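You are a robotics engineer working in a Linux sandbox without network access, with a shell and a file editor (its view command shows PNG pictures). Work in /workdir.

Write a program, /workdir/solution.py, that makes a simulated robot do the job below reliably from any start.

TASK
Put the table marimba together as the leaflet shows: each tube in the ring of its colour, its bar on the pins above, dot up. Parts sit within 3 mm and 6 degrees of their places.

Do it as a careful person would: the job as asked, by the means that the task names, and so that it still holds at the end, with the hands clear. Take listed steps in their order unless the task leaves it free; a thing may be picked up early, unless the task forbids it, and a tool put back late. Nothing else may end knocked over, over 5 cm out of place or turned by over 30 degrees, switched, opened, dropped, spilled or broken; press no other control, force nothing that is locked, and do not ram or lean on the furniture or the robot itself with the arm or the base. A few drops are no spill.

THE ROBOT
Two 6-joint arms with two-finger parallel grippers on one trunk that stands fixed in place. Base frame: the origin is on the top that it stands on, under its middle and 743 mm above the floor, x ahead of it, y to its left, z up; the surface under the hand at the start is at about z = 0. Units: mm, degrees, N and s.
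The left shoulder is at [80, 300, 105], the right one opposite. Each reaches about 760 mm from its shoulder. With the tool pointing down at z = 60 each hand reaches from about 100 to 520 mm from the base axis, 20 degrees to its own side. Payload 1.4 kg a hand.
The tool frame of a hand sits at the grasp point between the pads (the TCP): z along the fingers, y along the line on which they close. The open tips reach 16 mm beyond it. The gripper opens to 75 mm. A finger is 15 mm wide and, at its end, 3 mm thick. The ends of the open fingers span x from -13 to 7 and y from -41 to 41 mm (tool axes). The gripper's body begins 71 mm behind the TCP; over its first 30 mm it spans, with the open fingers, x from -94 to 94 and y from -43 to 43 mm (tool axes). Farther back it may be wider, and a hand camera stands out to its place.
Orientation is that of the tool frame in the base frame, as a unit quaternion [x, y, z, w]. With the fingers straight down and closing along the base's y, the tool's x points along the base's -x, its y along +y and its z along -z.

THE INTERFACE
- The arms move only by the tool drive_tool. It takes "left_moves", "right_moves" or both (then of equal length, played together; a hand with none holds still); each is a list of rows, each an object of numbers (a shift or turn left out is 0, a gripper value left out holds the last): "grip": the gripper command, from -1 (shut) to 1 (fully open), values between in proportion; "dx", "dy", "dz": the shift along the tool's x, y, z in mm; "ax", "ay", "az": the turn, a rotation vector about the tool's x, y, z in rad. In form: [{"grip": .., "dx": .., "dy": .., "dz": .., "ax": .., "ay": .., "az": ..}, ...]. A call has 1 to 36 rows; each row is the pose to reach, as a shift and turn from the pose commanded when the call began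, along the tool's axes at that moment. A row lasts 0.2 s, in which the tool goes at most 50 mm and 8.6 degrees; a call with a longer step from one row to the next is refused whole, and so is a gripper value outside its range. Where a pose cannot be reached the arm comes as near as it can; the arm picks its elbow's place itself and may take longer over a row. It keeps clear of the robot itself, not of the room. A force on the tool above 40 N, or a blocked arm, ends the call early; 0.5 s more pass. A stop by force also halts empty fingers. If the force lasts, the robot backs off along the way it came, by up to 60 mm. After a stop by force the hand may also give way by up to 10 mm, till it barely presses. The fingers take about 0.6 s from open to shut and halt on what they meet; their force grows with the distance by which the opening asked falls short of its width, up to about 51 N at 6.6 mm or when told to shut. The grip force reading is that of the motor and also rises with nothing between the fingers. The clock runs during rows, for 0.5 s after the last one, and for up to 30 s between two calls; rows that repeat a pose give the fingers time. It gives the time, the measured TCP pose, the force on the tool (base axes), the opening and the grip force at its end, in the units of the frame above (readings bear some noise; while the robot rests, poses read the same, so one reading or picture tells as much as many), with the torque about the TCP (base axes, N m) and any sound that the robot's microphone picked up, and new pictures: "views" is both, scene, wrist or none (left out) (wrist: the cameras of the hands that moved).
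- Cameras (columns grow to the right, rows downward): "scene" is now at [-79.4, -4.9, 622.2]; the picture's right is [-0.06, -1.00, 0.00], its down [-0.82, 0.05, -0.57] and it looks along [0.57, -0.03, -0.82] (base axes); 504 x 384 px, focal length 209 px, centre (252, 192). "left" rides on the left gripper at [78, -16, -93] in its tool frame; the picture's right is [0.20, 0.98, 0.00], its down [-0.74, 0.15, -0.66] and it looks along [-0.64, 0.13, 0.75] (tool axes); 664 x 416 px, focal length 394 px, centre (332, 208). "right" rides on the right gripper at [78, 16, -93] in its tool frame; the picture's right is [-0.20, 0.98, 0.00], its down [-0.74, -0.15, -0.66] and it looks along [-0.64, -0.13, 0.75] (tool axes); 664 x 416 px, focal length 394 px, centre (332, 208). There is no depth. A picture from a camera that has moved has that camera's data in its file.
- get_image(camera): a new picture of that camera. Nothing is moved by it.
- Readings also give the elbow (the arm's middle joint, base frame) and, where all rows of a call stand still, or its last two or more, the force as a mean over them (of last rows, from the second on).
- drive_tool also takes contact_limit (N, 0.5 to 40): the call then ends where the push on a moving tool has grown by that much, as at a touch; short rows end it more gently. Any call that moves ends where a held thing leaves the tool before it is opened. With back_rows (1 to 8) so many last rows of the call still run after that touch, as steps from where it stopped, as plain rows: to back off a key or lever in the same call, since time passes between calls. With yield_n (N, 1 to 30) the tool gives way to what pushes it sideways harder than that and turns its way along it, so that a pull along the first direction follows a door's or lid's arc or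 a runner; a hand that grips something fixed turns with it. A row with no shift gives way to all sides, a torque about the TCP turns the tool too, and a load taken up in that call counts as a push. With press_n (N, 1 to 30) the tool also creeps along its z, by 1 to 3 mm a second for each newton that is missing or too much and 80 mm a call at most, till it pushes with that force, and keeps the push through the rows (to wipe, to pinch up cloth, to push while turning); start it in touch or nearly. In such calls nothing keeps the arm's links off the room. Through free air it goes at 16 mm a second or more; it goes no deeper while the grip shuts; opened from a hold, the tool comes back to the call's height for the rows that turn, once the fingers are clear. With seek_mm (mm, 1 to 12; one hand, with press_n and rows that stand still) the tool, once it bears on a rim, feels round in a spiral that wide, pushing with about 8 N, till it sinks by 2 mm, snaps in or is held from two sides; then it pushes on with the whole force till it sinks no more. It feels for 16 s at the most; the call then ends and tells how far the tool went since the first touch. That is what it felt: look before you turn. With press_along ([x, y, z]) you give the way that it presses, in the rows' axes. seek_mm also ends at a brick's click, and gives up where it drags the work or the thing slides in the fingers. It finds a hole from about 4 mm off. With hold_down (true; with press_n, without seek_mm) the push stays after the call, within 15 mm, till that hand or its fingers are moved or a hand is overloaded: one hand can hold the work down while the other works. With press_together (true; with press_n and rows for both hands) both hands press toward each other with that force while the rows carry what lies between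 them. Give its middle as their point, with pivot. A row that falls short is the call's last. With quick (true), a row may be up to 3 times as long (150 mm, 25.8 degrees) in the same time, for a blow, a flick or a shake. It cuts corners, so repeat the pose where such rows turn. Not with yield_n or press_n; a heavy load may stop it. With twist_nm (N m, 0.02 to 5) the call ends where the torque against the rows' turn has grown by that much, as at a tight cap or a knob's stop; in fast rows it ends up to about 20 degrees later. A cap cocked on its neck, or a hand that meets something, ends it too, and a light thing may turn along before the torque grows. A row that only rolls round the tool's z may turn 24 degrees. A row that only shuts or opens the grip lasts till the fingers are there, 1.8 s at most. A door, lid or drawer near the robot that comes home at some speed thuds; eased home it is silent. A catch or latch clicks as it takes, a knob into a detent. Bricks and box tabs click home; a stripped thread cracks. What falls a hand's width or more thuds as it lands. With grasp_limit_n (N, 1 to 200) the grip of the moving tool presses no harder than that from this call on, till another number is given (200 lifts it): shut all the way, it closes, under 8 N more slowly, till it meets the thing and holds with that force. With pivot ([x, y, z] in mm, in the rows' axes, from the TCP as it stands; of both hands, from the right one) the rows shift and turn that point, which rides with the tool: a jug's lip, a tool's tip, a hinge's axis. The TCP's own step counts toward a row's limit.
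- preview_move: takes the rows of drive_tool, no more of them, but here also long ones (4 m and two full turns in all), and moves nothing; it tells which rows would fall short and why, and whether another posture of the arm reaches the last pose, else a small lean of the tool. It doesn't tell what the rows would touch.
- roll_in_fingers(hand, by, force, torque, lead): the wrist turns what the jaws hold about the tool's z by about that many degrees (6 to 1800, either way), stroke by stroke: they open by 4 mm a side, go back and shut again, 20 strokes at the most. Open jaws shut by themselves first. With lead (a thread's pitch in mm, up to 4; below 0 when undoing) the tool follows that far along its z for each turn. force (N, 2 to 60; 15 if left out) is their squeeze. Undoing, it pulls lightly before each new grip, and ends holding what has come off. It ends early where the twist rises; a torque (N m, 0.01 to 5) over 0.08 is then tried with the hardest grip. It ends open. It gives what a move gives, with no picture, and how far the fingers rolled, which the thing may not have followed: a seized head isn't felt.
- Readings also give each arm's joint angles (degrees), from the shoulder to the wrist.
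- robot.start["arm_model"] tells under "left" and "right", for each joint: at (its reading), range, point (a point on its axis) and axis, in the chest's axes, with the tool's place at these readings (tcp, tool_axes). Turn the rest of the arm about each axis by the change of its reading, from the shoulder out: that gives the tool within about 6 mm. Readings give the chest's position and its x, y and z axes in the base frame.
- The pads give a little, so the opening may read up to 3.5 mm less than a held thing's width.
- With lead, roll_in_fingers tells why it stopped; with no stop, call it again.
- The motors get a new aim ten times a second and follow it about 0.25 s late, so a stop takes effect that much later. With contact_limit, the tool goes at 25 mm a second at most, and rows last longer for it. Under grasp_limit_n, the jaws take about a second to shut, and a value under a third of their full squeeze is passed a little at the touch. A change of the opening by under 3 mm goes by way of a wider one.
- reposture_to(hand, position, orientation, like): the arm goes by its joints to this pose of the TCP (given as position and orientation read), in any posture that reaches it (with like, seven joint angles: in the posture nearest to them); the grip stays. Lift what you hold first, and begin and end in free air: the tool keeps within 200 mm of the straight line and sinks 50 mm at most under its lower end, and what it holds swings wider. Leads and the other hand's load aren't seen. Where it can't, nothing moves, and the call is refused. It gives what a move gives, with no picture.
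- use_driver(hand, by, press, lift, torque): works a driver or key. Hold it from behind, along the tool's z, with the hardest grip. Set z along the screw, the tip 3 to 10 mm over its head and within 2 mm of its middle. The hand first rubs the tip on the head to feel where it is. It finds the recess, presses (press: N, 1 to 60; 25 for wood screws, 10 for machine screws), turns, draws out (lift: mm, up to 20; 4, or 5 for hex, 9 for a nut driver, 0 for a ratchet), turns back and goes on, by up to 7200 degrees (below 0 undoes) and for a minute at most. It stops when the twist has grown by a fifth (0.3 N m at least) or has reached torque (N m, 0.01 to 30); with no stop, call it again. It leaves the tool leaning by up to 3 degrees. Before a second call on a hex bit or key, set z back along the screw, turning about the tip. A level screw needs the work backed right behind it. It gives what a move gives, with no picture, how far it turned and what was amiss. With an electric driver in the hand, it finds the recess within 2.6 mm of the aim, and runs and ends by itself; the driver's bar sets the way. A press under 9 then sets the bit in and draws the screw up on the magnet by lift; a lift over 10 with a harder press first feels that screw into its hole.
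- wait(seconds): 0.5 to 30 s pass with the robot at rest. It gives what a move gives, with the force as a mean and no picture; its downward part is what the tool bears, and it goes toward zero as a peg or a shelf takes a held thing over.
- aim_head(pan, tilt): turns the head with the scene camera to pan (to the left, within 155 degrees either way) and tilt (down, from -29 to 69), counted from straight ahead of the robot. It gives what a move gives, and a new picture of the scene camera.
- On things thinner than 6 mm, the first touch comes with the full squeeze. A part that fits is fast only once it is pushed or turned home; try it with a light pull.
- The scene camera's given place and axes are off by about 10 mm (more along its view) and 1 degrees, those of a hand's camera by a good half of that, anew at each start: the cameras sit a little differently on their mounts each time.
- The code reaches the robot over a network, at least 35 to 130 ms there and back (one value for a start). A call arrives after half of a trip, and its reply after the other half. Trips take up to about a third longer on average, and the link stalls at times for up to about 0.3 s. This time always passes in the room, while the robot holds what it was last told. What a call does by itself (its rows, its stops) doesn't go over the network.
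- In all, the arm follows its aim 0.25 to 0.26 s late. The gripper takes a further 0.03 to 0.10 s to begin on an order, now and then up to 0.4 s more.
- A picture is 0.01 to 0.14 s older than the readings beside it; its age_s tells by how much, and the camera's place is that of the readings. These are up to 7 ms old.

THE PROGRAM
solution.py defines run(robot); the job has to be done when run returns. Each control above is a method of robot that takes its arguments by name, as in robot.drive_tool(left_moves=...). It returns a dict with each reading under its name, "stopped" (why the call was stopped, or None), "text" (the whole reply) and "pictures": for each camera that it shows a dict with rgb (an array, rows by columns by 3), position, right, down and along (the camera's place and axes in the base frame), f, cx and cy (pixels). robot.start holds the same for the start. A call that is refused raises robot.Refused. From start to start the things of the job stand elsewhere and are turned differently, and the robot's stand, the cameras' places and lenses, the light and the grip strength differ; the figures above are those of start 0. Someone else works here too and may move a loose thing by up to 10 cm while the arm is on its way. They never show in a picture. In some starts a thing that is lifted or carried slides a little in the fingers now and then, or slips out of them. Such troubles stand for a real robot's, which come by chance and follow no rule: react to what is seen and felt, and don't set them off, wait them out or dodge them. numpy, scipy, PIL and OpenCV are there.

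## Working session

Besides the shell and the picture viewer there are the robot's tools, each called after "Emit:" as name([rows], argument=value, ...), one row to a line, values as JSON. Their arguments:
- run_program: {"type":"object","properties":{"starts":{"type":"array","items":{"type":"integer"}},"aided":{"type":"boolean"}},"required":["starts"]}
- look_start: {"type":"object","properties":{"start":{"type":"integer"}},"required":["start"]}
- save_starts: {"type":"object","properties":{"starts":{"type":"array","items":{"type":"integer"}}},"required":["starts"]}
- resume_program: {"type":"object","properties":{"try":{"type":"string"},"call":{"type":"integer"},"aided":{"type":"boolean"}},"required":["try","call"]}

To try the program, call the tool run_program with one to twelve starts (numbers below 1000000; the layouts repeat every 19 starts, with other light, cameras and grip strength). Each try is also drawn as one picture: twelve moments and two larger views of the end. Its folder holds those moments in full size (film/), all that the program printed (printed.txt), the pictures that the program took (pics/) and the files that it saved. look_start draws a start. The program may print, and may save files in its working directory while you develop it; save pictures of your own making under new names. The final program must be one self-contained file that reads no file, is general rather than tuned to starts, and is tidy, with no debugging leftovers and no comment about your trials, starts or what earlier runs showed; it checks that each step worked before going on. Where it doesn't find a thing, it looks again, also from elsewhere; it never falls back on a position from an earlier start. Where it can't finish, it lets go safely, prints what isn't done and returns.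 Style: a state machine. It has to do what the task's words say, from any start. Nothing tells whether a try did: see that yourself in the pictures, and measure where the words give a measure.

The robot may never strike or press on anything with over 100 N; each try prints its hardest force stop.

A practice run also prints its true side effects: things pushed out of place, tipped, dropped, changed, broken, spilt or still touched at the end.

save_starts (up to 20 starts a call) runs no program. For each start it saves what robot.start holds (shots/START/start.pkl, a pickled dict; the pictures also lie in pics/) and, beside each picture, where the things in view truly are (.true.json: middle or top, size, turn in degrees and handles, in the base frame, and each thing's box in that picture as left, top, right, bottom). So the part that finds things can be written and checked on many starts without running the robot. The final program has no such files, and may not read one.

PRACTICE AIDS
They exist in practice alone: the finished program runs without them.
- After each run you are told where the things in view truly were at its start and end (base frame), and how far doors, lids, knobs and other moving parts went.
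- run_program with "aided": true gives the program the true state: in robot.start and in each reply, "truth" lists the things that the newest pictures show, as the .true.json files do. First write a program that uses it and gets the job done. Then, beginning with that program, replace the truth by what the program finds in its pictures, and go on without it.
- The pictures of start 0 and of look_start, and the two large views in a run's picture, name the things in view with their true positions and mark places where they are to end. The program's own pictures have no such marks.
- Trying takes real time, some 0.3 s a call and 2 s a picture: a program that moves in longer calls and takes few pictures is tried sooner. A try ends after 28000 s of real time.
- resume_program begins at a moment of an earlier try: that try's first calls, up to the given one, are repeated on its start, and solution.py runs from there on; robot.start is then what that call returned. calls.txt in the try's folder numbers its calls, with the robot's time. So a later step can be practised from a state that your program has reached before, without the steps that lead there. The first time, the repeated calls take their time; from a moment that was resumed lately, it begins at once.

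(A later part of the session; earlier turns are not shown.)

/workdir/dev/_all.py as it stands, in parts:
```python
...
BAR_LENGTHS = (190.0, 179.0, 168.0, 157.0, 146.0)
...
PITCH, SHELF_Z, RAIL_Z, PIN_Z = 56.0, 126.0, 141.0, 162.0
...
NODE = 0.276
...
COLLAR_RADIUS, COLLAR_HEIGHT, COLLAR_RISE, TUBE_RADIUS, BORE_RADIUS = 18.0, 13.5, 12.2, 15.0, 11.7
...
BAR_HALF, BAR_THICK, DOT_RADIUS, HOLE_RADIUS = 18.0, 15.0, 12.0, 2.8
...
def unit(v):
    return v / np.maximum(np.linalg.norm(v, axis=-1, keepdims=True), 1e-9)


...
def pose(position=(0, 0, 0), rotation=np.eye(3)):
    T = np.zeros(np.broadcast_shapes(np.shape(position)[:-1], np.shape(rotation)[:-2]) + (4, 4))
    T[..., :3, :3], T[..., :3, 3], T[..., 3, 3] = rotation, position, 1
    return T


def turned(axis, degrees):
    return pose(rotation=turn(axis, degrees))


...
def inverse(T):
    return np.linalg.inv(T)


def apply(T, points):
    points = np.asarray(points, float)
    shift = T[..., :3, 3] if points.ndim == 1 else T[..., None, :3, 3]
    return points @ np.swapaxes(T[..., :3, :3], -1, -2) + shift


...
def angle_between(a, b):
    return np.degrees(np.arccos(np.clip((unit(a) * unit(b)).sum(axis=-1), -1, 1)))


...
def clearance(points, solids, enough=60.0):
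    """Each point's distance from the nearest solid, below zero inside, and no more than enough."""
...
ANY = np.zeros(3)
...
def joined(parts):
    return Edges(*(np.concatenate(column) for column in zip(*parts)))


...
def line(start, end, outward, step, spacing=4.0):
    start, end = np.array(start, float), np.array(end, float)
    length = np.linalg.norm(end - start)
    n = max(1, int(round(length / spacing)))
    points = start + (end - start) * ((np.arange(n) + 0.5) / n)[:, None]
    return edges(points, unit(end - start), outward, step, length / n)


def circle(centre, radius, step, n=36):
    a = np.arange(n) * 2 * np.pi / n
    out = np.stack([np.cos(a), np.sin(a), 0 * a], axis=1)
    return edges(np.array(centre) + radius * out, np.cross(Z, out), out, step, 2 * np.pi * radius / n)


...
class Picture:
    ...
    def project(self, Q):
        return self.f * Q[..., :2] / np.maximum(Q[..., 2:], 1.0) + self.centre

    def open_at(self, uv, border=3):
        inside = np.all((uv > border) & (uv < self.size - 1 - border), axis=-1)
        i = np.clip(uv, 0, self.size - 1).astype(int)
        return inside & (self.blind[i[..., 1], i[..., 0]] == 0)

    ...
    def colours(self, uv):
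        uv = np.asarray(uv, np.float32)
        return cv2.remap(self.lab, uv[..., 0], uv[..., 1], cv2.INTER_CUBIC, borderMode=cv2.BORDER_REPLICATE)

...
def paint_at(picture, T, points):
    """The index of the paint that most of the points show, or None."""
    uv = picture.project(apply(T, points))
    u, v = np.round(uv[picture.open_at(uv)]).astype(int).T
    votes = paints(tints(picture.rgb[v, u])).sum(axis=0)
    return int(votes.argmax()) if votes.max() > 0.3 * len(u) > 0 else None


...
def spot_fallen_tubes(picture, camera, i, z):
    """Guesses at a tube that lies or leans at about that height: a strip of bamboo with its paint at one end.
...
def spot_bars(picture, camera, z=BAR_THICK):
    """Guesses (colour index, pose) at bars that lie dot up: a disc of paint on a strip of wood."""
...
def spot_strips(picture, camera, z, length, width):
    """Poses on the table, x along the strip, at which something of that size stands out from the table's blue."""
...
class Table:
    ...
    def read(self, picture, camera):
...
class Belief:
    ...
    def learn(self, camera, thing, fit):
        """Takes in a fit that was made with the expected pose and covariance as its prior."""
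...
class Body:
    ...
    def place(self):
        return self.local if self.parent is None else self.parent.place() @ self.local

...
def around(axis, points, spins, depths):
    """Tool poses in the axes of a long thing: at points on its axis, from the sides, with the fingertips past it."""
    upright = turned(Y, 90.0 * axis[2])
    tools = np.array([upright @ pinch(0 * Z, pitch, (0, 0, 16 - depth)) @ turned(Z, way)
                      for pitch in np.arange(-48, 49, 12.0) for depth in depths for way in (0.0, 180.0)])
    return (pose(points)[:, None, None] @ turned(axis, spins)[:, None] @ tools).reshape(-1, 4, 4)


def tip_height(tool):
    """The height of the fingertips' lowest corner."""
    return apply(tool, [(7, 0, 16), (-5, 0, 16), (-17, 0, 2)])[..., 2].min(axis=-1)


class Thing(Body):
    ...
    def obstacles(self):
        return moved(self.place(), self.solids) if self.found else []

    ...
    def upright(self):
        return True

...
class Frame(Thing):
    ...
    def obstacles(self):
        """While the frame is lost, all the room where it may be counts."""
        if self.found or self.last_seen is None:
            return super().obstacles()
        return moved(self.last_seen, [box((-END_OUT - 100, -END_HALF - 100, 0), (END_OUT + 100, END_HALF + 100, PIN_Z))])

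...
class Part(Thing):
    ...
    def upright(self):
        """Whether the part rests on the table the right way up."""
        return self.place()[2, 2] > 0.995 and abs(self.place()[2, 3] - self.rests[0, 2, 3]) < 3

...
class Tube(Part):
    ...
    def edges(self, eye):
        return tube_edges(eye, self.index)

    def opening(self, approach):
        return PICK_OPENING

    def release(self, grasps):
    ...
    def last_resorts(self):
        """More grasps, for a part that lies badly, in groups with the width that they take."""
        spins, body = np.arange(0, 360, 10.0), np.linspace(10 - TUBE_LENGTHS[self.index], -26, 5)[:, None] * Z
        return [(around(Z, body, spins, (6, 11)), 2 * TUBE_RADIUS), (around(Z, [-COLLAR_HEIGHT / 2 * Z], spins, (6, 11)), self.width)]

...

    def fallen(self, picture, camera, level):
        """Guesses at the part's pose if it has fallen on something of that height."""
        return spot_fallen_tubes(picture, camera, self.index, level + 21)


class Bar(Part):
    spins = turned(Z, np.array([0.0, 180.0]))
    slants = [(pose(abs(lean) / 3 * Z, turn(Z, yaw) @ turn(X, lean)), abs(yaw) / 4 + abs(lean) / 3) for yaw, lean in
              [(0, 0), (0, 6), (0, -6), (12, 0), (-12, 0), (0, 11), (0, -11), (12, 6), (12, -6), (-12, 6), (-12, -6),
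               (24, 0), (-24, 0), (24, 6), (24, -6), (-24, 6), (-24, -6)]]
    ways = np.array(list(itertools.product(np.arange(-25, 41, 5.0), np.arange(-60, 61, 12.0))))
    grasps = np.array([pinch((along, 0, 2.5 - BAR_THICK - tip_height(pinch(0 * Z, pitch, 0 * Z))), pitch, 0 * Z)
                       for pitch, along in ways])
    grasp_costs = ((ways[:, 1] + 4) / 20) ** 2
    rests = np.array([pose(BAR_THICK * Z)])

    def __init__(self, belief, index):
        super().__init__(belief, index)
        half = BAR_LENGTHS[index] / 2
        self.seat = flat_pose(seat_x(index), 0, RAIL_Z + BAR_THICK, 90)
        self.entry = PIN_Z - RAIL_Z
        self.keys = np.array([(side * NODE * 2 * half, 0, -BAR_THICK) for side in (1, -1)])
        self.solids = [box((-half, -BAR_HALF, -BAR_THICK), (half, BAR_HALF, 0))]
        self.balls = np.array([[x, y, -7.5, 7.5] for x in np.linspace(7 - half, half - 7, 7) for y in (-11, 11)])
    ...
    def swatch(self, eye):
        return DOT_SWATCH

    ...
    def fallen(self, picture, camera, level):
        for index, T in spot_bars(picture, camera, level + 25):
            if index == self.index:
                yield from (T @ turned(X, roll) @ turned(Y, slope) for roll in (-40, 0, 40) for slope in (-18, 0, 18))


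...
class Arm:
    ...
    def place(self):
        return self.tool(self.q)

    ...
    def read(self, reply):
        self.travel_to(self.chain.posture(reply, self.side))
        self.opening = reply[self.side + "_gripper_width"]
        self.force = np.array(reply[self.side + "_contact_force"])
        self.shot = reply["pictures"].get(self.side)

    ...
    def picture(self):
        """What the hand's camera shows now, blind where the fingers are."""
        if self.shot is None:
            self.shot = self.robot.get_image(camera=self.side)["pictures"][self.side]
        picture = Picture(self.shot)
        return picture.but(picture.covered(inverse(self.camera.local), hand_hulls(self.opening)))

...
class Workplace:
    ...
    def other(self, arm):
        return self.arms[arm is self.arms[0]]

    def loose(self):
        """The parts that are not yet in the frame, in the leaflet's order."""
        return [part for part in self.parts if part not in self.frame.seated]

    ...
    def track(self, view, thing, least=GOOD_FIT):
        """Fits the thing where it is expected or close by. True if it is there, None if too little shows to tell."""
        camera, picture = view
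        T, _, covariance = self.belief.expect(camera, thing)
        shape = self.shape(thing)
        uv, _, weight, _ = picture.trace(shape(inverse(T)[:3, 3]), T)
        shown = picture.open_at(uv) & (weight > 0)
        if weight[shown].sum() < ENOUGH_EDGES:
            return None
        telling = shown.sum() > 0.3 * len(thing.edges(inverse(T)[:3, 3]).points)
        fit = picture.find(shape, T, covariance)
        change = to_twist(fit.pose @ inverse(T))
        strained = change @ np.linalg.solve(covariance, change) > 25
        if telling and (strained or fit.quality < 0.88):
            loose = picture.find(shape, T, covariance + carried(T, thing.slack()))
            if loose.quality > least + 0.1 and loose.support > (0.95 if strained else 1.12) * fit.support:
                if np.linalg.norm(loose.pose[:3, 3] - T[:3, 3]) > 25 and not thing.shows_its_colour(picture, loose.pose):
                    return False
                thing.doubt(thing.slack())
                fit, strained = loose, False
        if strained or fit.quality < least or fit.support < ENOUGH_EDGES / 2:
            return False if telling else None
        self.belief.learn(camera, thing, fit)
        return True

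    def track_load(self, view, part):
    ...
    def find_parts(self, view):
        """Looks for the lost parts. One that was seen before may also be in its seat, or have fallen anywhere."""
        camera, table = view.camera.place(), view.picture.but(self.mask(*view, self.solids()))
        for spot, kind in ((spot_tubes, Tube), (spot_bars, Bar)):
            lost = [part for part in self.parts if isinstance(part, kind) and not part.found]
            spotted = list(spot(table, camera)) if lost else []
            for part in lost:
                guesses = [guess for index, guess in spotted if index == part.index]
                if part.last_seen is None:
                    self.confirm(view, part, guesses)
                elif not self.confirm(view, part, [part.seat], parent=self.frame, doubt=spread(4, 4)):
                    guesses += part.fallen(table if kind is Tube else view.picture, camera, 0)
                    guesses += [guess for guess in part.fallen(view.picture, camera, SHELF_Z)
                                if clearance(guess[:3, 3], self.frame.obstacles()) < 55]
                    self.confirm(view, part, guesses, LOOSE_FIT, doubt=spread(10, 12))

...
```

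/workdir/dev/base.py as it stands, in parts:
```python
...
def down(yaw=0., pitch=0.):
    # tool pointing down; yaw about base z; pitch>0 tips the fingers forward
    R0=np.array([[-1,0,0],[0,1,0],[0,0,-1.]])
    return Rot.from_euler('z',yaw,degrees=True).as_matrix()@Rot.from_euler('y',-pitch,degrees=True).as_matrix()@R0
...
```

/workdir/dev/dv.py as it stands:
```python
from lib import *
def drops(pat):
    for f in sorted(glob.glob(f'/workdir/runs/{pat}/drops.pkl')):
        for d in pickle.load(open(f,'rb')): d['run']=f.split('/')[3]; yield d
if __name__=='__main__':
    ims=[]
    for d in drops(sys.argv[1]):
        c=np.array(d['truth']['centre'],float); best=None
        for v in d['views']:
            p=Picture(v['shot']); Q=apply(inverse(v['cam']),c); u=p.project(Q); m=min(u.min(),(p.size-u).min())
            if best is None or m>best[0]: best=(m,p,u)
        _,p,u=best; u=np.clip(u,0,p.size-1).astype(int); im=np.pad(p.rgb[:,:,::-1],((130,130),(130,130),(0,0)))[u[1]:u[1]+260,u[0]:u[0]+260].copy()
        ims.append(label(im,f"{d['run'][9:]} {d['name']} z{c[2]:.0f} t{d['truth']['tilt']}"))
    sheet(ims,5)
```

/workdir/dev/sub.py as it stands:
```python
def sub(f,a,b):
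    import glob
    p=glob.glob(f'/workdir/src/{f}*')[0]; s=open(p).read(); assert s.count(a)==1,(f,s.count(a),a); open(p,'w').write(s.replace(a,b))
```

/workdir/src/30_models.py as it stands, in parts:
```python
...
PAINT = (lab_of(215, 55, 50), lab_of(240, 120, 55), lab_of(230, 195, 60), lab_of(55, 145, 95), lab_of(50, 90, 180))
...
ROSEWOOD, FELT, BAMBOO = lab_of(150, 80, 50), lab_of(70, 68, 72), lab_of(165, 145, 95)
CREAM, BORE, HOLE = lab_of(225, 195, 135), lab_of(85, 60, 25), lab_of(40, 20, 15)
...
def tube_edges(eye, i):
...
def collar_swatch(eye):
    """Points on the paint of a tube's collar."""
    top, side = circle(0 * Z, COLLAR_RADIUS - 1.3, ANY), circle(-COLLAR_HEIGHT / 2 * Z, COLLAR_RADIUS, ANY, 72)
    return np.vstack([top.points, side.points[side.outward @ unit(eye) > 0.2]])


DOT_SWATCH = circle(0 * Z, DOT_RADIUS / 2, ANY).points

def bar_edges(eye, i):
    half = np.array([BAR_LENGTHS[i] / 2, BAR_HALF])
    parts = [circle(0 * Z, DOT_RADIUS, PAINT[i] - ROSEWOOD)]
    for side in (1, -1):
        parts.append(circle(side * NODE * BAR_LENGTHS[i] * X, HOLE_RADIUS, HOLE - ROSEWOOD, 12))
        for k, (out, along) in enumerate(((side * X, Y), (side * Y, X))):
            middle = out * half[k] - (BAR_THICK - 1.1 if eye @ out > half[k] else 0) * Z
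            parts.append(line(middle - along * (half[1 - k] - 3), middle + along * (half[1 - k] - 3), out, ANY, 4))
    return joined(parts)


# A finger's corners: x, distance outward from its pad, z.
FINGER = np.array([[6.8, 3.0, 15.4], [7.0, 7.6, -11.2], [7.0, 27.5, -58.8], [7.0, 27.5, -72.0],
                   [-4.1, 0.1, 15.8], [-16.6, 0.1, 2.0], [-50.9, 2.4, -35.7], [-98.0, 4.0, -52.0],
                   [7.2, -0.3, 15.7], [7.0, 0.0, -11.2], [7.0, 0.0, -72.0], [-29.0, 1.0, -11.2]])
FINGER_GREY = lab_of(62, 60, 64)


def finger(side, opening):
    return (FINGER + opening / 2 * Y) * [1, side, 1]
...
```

```bash
cd /workdir/dev; sed -n 105,150p ../src/20_fit.py; cat d7.py d4.py; sed -n 1,30p ../src/10_geometry.py; sed -n 160,180p ../src/10_geometry.py; grep -n "shows_its_colour\|swatch" ../src/*.py
```

```text
    def colours(self, uv):
        uv = np.asarray(uv, np.float32)
        return cv2.remap(self.lab, uv[..., 0], uv[..., 1], cv2.INTER_CUBIC, borderMode=cv2.BORDER_REPLICATE)

    def slopes(self, scale):
        """Colour gradients of bounded size, in a picture that is smaller by the scale."""
        if scale not in self._slopes:
            small = cv2.resize(self.lab, None, fx=1 / scale, fy=1 / scale, interpolation=cv2.INTER_AREA)
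            g = np.dstack([cv2.Sobel(small, cv2.CV_32F, 1, 0) / 4, cv2.Sobel(small, cv2.CV_32F, 0, 1) / 4])
            g /= np.sqrt((g * g).sum(axis=2, keepdims=True) + 12.0 ** 2)
            g[cv2.resize(self.blind, small.shape[1::-1], interpolation=cv2.INTER_NEAREST) > 0] = 0
            self._slopes[scale] = cv2.GaussianBlur(g, (0, 0), 0.7)
        return self._slopes[scale]

    def trace(self, model, T):
        """Where the samples fall, their normals, their weights and how they move with the pose."""
        Q = apply(T, model.points)
        uv = self.project(Q)
        tangent = (self.project(Q + 0.1 * model.along @ T[:3, :3].T) - uv) * 10
        outward = self.project(Q + 0.1 * model.outward @ T[:3, :3].T) - uv
        normal = unit(tangent[:, ::-1] * [-1, 1])
        normal *= np.where((normal * outward).sum(axis=1) < 0, -1, 1)[:, None]
        weight = np.minimum(np.linalg.norm(tangent, axis=1) * model.length / 6, 1.5) * (Q[:, 2] > 25)
        depth = np.maximum(Q[:, 2:], 1.0)
        du = self.f / depth * (X - Q[:, :1] / depth * Z)
        dv = self.f / depth * (Y - Q[:, 1:2] / depth * Z)
        J = np.stack([np.hstack([du, np.cross(Q, du)]), np.hstack([dv, np.cross(Q, dv)])], axis=1)
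        return uv, normal, weight, J

    def search(self, model, T, covariance, tries=80):
        """The pose within the uncertainty whose edges agree best with the picture's."""
        uv, _, weight, J = self.trace(model, T)
        keep = np.flatnonzero((weight > 0) & np.all(np.abs(uv - self.centre) < self.size / 2 + 30, axis=1))
        if len(keep) < 8:
            return T
        keep = keep[::1 + len(keep) // 350]
        model, J, share = chosen(model, keep), J[keep], weight[keep] / weight[keep].sum()
        root = np.linalg.cholesky(covariance + 1e-12 * np.eye(6))
        A = J @ root
        mean = np.einsum("n,nij->ij", share, A)
        reach = float(np.clip(2.7 * np.linalg.norm(mean, 2), 3, 110))
        rest = ((A - mean) * np.sqrt(share)[:, None, None]).reshape(-1, 6)
        _, sizes, ways = np.linalg.svd(rest, full_matrices=False)
        scale = 3 if reach > 40 and self.f > 300 else 2 if reach > 12 and self.f > 300 else 1
        pitch = 2.2 * scale
        while np.prod(2 * np.round(2.2 * sizes / pitch) + 1) > 2 * tries:
from d4 import *
res={}
for n,d in enumerate(drops('02[38]*')):
    out=[]; t=time.time()
    for k,v in enumerate(d['views']):
        w,view,part=scene(d,v); st={}; learn=w.belief.learn
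        def l2(c,th,f): st[th]=f; learn(c,th,f)
        w.belief.learn=l2; w.find_parts(view)
        if part.found:
            P=part.place(); f=st[part]; e=np.linalg.norm(middle(part,P)-d['truth']['centre']); out.append('q%.2f s%3.0f e%3.0f t%3.0f'%(f.quality,f.support,e,angle_between(P[:3,2],Z)))
            if e<15 and f.support>res.get(n,(0,))[0]: res[n]=(f.support,P,k)
        else: out.append(f'  v{shown(d,v):.1f}'.ljust(20))
    print(f"{n:2d} {d['name']:11s} z{d['truth']['centre'][2]:4.0f} t{d['truth']['tilt']:3d}",'|',' | '.join(out),f'{(time.time()-t)/3:.1f}s')
pickle.dump(res,open('/tmp/found.pkl','wb'))
from dv import *
def scene(d,v):
    """A workplace holding what was known in that view."""
    w=Workplace(type('R',(),dict(start=start(13)))); cam=Body(w.belief,None,v['cam'],spread(0.7,0.15))
    for th in w.things:
        T=v['known'].get(th.name)
        if T is not None and not (th is not w.frame and np.allclose(T[:3,:3],np.eye(3),atol=1e-9)): th.local=T; th.found=True
    p=Picture(v['shot']); p.blind=v['blind']; part=next(t for t in w.parts if t.name==d['name']); part.found=False; part.last_seen=pose(d['origin'])
    w.fences=[Solid(*s) for s in d['fences']]
    return w,View(cam,p),part
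def middle(part,T): return apply(T,(0,0,-(TUBE_LENGTHS[part.index] if isinstance(part,Tube) else 15)/2))
def shown(d,v):
    p=Picture(v['shot']); p.blind=v['blind']; c=np.array(d['truth']['centre'],float); Q=apply(inverse(v['cam']),c+circle(0*Z,22,ANY,8).points)
    return p.open_at(p.project(Q)).mean()*(Q[0,2]>0)
if __name__=='__main__':
  for n,d in enumerate(drops('02[38]*')):
    if 'bar' not in d['name']: continue
    out=[]
    for v in d['views']:
        w,view,part=scene(d,v); res=[]; t=time.time()
        for z in (15,30,160):
            for i,G in spot_bars(view.picture,v['cam'],z):
                if i!=part.index: continue
                T=inverse(v['cam'])@G; C=carried(T,spread((4,4,12),(18,12,5)))
                f=view.picture.find(part.edges,T,C); P=v['cam']@f.pose
                res.append((f.quality,f.support,np.linalg.norm(middle(part,P)-d['truth']['centre']),angle_between(P[:3,2],Z)))
        b=max(res,key=lambda r:r[0]**3*r[1],default=None)
        out.append(f'vis{shown(d,v):.1f} '+('-' if b is None else 'q%.2f s%.0f e%.0f t%.0f'%b))
    print(n,d['name'],'z',d['truth']['centre'][2],'t',d['truth']['tilt'],'|',' | '.join(out))
"""Puts the table marimba together: five tubes into their rings, then five bars onto their pins.

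The arms' readings are off by degrees, so each step is steered by the hand's own camera: models of
the frame, the parts and the fingers are fitted to the edges in its pictures. Units: mm, degrees, N.
"""
import copy
import itertools
from collections import namedtuple

import cv2
import numpy as np
from scipy.linalg import block_diag
from scipy.spatial.transform import Rotation

X, Y, Z = np.eye(3)

# The leaflet's order, from the frame's red end to its blue end.
COLOURS = ("red", "orange", "yellow", "green", "blue")
TUBE_LENGTHS = (106.0, 94.0, 79.0, 70.0, 62.0)
BAR_LENGTHS = (190.0, 179.0, 168.0, 157.0, 146.0)

# The frame: origin on the table under its middle, x from the red end to the blue end.
PITCH, SHELF_Z, RAIL_Z, PIN_Z = 56.0, 126.0, 141.0, 162.0
RING_OUT, RING_IN, PIN_RADIUS, RAIL_HALF = 22.35, 16.4, 2.0, 5.3
SHELF_HALF, END_IN, END_OUT, END_HALF, END_Z = 65.7, 148.5, 164.0, 85.0, 139.0
NODE = 0.276

# A tube: origin in the middle of its top, z up. A bar: origin in its dot, x along it, z up.
COLLAR_RADIUS, COLLAR_HEIGHT, COLLAR_RISE, TUBE_RADIUS, BORE_RADIUS = 18.0, 13.5, 12.2, 15.0, 11.7
FOOT_RADIUS = 12.5
            middle = -(ray[:, :2] @ start[:2]) / speed
            within = np.sqrt(np.maximum(middle ** 2 - (start[:2] @ start[:2] - half[0] ** 2) / speed, 0))
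            near, far = np.maximum(near, middle - within), np.minimum(far, middle + within)
        result |= (near < far) & (near < 1) & (far > 0)
    return result


def clearance(points, solids, enough=60.0):
    """Each point's distance from the nearest solid, below zero inside, and no more than enough."""
    flat = points.reshape(-1, 3)
    result = np.full(len(flat), enough)
    for solid in solids if len(flat) else ():
        d = (flat - solid.pose[:3, 3]) @ solid.pose[:3, :3]
        beyond = np.abs(d) - solid.half
        close = np.flatnonzero((beyond[:, 0] < enough) & (beyond[:, 1] < enough) & (beyond[:, 2] < enough))
        beyond = beyond[close]
        if solid.round:
            beyond = np.c_[np.hypot(d[close, 0], d[close, 1]) - solid.half[0], beyond[:, 2]]
        distance = np.linalg.norm(np.maximum(beyond, 0), axis=1) + np.minimum(beyond.max(axis=1), 0)
        result[close] = np.minimum(result[close], distance)
    return result.reshape(points.shape[:-1])
../src/30_models.py:81:def collar_swatch(eye):
../src/35_detect.py:96:            if paint_at(picture, inverse(camera) @ T, collar_swatch(view.eye - T[:3, 3])) == i:
../src/47_things.py:58:    def shows_its_colour(self, picture, T):
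../src/47_things.py:113:    def shows_its_colour(self, picture, T):
../src/47_things.py:114:        return paint_at(picture, T, self.swatch(inverse(T)[:3, 3])) in (self.index, None)
../src/47_things.py:122:    swatch = staticmethod(collar_swatch)
../src/47_things.py:181:    def swatch(self, eye):
../src/60_workplace.py:101:                if np.linalg.norm(loose.pose[:3, 3] - T[:3, 3]) > 25 and not thing.shows_its_colour(picture, loose.pose):
../src/60_workplace.py:136:            if fit.quality > least and fit.support > ENOUGH_EDGES and thing.shows_its_colour(view.picture, fit.pose):
```

```bash
cd /workdir/dev; cp -r ../src /tmp/src_before_flip; python d7.py > /tmp/d7_before.txt 2>&1; cat > ed.py <<'E'
from sub import sub
s=open('/workdir/src/30_models.py').read()
a=s.index('def bar_edges('); b=s.index("# A finger's corners")
s=s[:a]+'''def bar_edges(eye, i):
    """The outline, and the dot and the holes where they face the eye."""
    half, middle = np.array([BAR_LENGTHS[i], 2 * BAR_HALF, BAR_THICK]) / 2, -BAR_THICK / 2 * Z
    faces = np.r_[np.eye(3), -np.eye(3)]
    shown, parts = faces @ (eye - middle) > np.abs(faces) @ half, []
    for front, back in itertools.product(faces[shown], faces[~shown]):
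        if front @ back == 0:
            centre, reach = middle + (front + back) * half - 1.1 * back[2] * Z, np.cross(front, back) * (half - 3)
            parts.append(line(centre - reach, centre + reach, front + back, ANY, 4))
    rise = unit(eye - middle)[2]
    if abs(rise) > 0.2:
        holes = [(side * NODE * BAR_LENGTHS[i], 0, -BAR_THICK * (rise < 0)) for side in (1, -1)]
        parts += [circle(hole, HOLE_RADIUS, HOLE - ROSEWOOD, 12) for hole in holes]
    if rise > 0.2 or not parts:
        parts.append(circle(0 * Z, DOT_RADIUS, PAINT[i] - ROSEWOOD))
    return joined(parts)


'''+s[b:]
open('/workdir/src/30_models.py','w').write(s)
sub('47','''    def shows_its_colour(self, picture, T):
        return True
''','''    def shows_its_colour(self, picture, T):
        """Whether the picture has the right colours for the thing at that pose; None if it does not tell."""
        return True
''')
sub('47','''    def shows_its_colour(self, picture, T):
        return paint_at(picture, T, self.swatch(inverse(T)[:3, 3])) in (self.index, None)
''','''    def upside_down(self):
        return False

    def painted(self, picture, T, points):
        paint = paint_at(picture, T, points)
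        return None if paint is None else paint == self.index
''')
sub('47','''    swatch = staticmethod(collar_swatch)
''','')
sub('47','''        return tube_edges(eye, self.index)
''','''        return tube_edges(eye, self.index)

    def shows_its_colour(self, picture, T):
        return self.painted(picture, T, collar_swatch(inverse(T)[:3, 3]))
''')
sub('47','''    def swatch(self, eye):
        return DOT_SWATCH
''','''    def shows_its_colour(self, picture, T):
        """The upper side has its dot, and the underside is plain."""
        rise = unit(inverse(T)[:3, 3])[2]
        if rise > 0.2:
            return self.painted(picture, T, DOT_SWATCH)
        uv = picture.project(apply(T, DOT_SWATCH + [[(x, 0, -BAR_THICK)] for x in (-24, 0, 24)]))
        if rise > -0.25 or not picture.open_at(uv).all():
            return None
        return bool(np.linalg.norm((0.5, -1, 0.5) @ picture.colours(uv).mean(axis=1)) < 6)

    def upside_down(self):
        return self.place()[2, 2] < -0.6

    def looseness(self, grasps):
        """A bar that has to be turned over is best held by one end, with the fingers pointing to the other."""
        if not self.upside_down():
            return super().looseness(grasps)
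        along = grasps[:, 0, 3]
        return 30 - np.abs(along) / 4 + 20 * np.sign(along) * grasps[:, 0, 2] + 30 * np.abs(grasps[:, 2, 1])

    def topplings(self, grasp):
        """Ways to lay down a bar that is held by an end from its underside: tool poses about its place of rest.

        The other end stands on the table, and the bar turns between the pads as the hand comes down.
        """
        end, pad = np.sign(grasp[0, 3]), apply(grasp, 9 * Z)
        foot = np.array([-end * BAR_LENGTHS[self.index] / 2, 0, -BAR_THICK])
        share = np.linspace(0, 1, 8)[:, None]
        swings = share * (angle_between(grasp[:3, 2], -Z) - np.array([25, 0, -20]))
        return about(foot, turned(Y, -end * (72 - 67 * share))) @ about(pad, turned(Y, -end * swings)) @ grasp
''')
sub('47','''    rests = np.array([pose(BAR_THICK * Z)])
''','''    rests = np.array([pose(BAR_THICK * Z), turned(X, 180.0)])
''')
sub('47','''    def fallen(self, picture, camera, level):
        """Guesses at the part's pose if it has fallen on something of that height."""
        return spot_fallen_tubes(picture, camera, self.index, level + 21)
''','''    def fallen(self, picture, table, camera):
        """Guesses at the part's pose if it has fallen. The picture table is blind to all known things."""
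        yield from spot_fallen_tubes(table, camera, self.index, 21)
        yield from spot_fallen_tubes(picture, camera, self.index, SHELF_Z + 21)
''')
sub('47','''    def fallen(self, picture, camera, level):
        for index, T in spot_bars(picture, camera, level + 25):
            if index == self.index:
                yield from (T @ turned(X, roll) @ turned(Y, slope) for roll in (-40, 0, 40) for slope in (-18, 0, 18))''',
'''    def fallen(self, picture, table, camera):
        for index, T in itertools.chain(*(spot_bars(picture, camera, level + 25) for level in (0, SHELF_Z))):
            if index == self.index:
                yield from (T @ turned(X, roll) @ turned(Y, slope) for roll in (-40, 0, 40) for slope in (-18, 0, 18))
        for T in spot_strips(table, camera, 12, BAR_LENGTHS[self.index], 30):
            yield from (T @ turned(X, 180.0) @ turned(Y, slope) @ pose(BAR_THICK * Z * 0) for slope in (-12, 0, 12))
            yield from (T @ pose(BAR_HALF * Z) @ turned(X, roll) @ pose(BAR_THICK / 2 * Z) for roll in (90.0, -90.0))'''.replace(' @ pose(BAR_THICK * Z * 0)',''))
sub('47','''def tip_height(tool):''','''def about(point, T):
    return pose(point) @ T @ pose(-point)


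def tip_height(tool):''')
sub('47','spins, (6, 11)), 2 * TUBE_RADIUS), (around(Z, [-COLLAR_HEIGHT / 2 * Z], spins, (6, 11)), self.width)]',
 'spins, (3, 6, 11)), 2 * TUBE_RADIUS),\n                (around(Z, [-COLLAR_HEIGHT / 2 * Z], spins, (3, 6, 11)), self.width)]')
sub('60','''                    guesses += part.fallen(table if kind is Tube else view.picture, camera, 0)
                    guesses += [guess for guess in part.fallen(view.picture, camera, SHELF_Z)
                                if clearance(guess[:3, 3], self.frame.obstacles()) < 55]
''','''                    guesses += [guess for guess in part.fallen(view.picture, table, camera)
                                if guess[2, 3] < 90 or clearance(guess[:3, 3], self.frame.obstacles()) < 55]
''')
sub('60','''                if np.linalg.norm(loose.pose[:3, 3] - T[:3, 3]) > 25 and not thing.shows_its_colour(picture, loose.pose):
                    return False
''','''                far = np.linalg.norm(loose.pose[:3, 3] - T[:3, 3]) > 25
                if far and thing.shows_its_colour(picture, loose.pose) is False:
                    return False
''')
sub('60','''        self.belief.learn(camera, thing, fit)
        return True
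''','''        if thing.parent is None and not thing.upright() and thing.shows_its_colour(picture, fit.pose) is False:
            return False
        self.belief.learn(camera, thing, fit)
        return True
''')
E
python ed.py; python d7.py > /tmp/d7_after.txt 2>&1; paste -d'\n' /tmp/d7_before.txt /tmp/d7_after.txt | awk 'NR%2==1{a=$0;next} {x=a;y=$0; gsub(/q[0-9.]+ s *[0-9]+ e *[0-9]+ t *[0-9]+/,"Q",x); gsub(/q[0-9.]+ s *[0-9]+ e *[0-9]+ t *[0-9]+/,"Q",y); sub(/[0-9.]+s$/,"",x); sub(/[0-9.]+s$/,"",y); if (x!=y || $0 ~ /bar/) {if (x!=y) print a; print $0}}'
```

```text
 5 red bar     z 163 t  9 |   v0.0               | q0.90 s102 e  4 t  9 | q0.97 s 45 e 31 t 10 1.3s
 8 red bar     z   8 t  0 | q1.00 s 76 e  5 t  9 | q0.99 s 72 e  5 t  1 | q1.00 s 57 e  7 t  2 1.7s
14 red bar     z 149 t  0 |   v0.8               | q0.88 s106 e  8 t  0 | q0.98 s 64 e  9 t  3 2.7s
15 orange bar  z 166 t 10 |   v0.1               |   v1.0               | q0.93 s 49 e 13 t 11 8.4s
16 yellow bar  z   8 t  0 | q0.99 s 79 e  5 t  1 | q1.00 s 74 e  4 t  1 | q1.00 s 60 e  8 t  6 1.9s
17 green bar   z   8 t  0 | q1.00 s 71 e  6 t  1 | q0.96 s 72 e 10 t 37 | q1.00 s 92 e  7 t  1 2.6s
18 blue bar    z  26 t 16 | q0.99 s 67 e 11 t 14 | q1.00 s 63 e  9 t 15 | q1.00 s 73 e 10 t 25 3.4s
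23 red bar     z   8 t180 |   v1.0               |   v0.6               |   v0.8               1.3s
24 orange bar  z   8 t  0 | q1.00 s 77 e  5 t  3 | q1.00 s 95 e  5 t  2 | q1.00 s 50 e  7 t  0 9.3s
25 yellow bar  z  17 t 41 |   v0.0               | q0.97 s 78 e  3 t 42 | q0.99 s 76 e  2 t 41 2.6s
26 green bar   z   8 t  0 | q0.87 s 59 e 11 t  6 | q1.00 s109 e  2 t  2 | q1.00 s100 e  3 t  1 2.2s
27 blue bar    z 156 t 27 |   v1.0               | q0.95 s 56 e  3 t 25 |   v1.0               2.3s
28 orange tube z  17 t 88 | q0.97 s 45 e  6 t 93 | q1.00 s 30 e  5 t 88 | q0.88 s 63 e  5 t 88 1.2s
28 orange tube z  17 t 88 | q0.97 s 45 e  6 t 93 |   v0.6               | q0.88 s 63 e  5 t 88 1.3s
32 red bar     z  19 t 56 |   v0.0               | q1.00 s 76 e  7 t 56 | q1.00 s 87 e  7 t 56 1.4s
33 orange bar  z   8 t  0 | q0.98 s 84 e  7 t  5 | q1.00 s 87 e  8 t  5 | q0.99 s 81 e  8 t  1 5.8s
34 yellow bar  z   8 t  0 | q1.00 s 63 e  7 t  1 | q1.00 s 63 e  6 t  1 | q0.98 s 82 e  7 t  4 2.1s
35 green bar   z  18 t 90 |   v0.8               |   v1.0               |   v1.0               1.7s
36 blue bar    z  16 t  7 | q0.99 s 88 e  6 t 10 | q0.99 s 80 e  9 t  6 | q0.99 s 83 e  9 t  6 2.3s
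41 red bar     z   8 t  0 | q1.00 s 75 e  3 t  1 | q1.00 s105 e  3 t  1 | q1.00 s 70 e  4 t  2 1.8s
```

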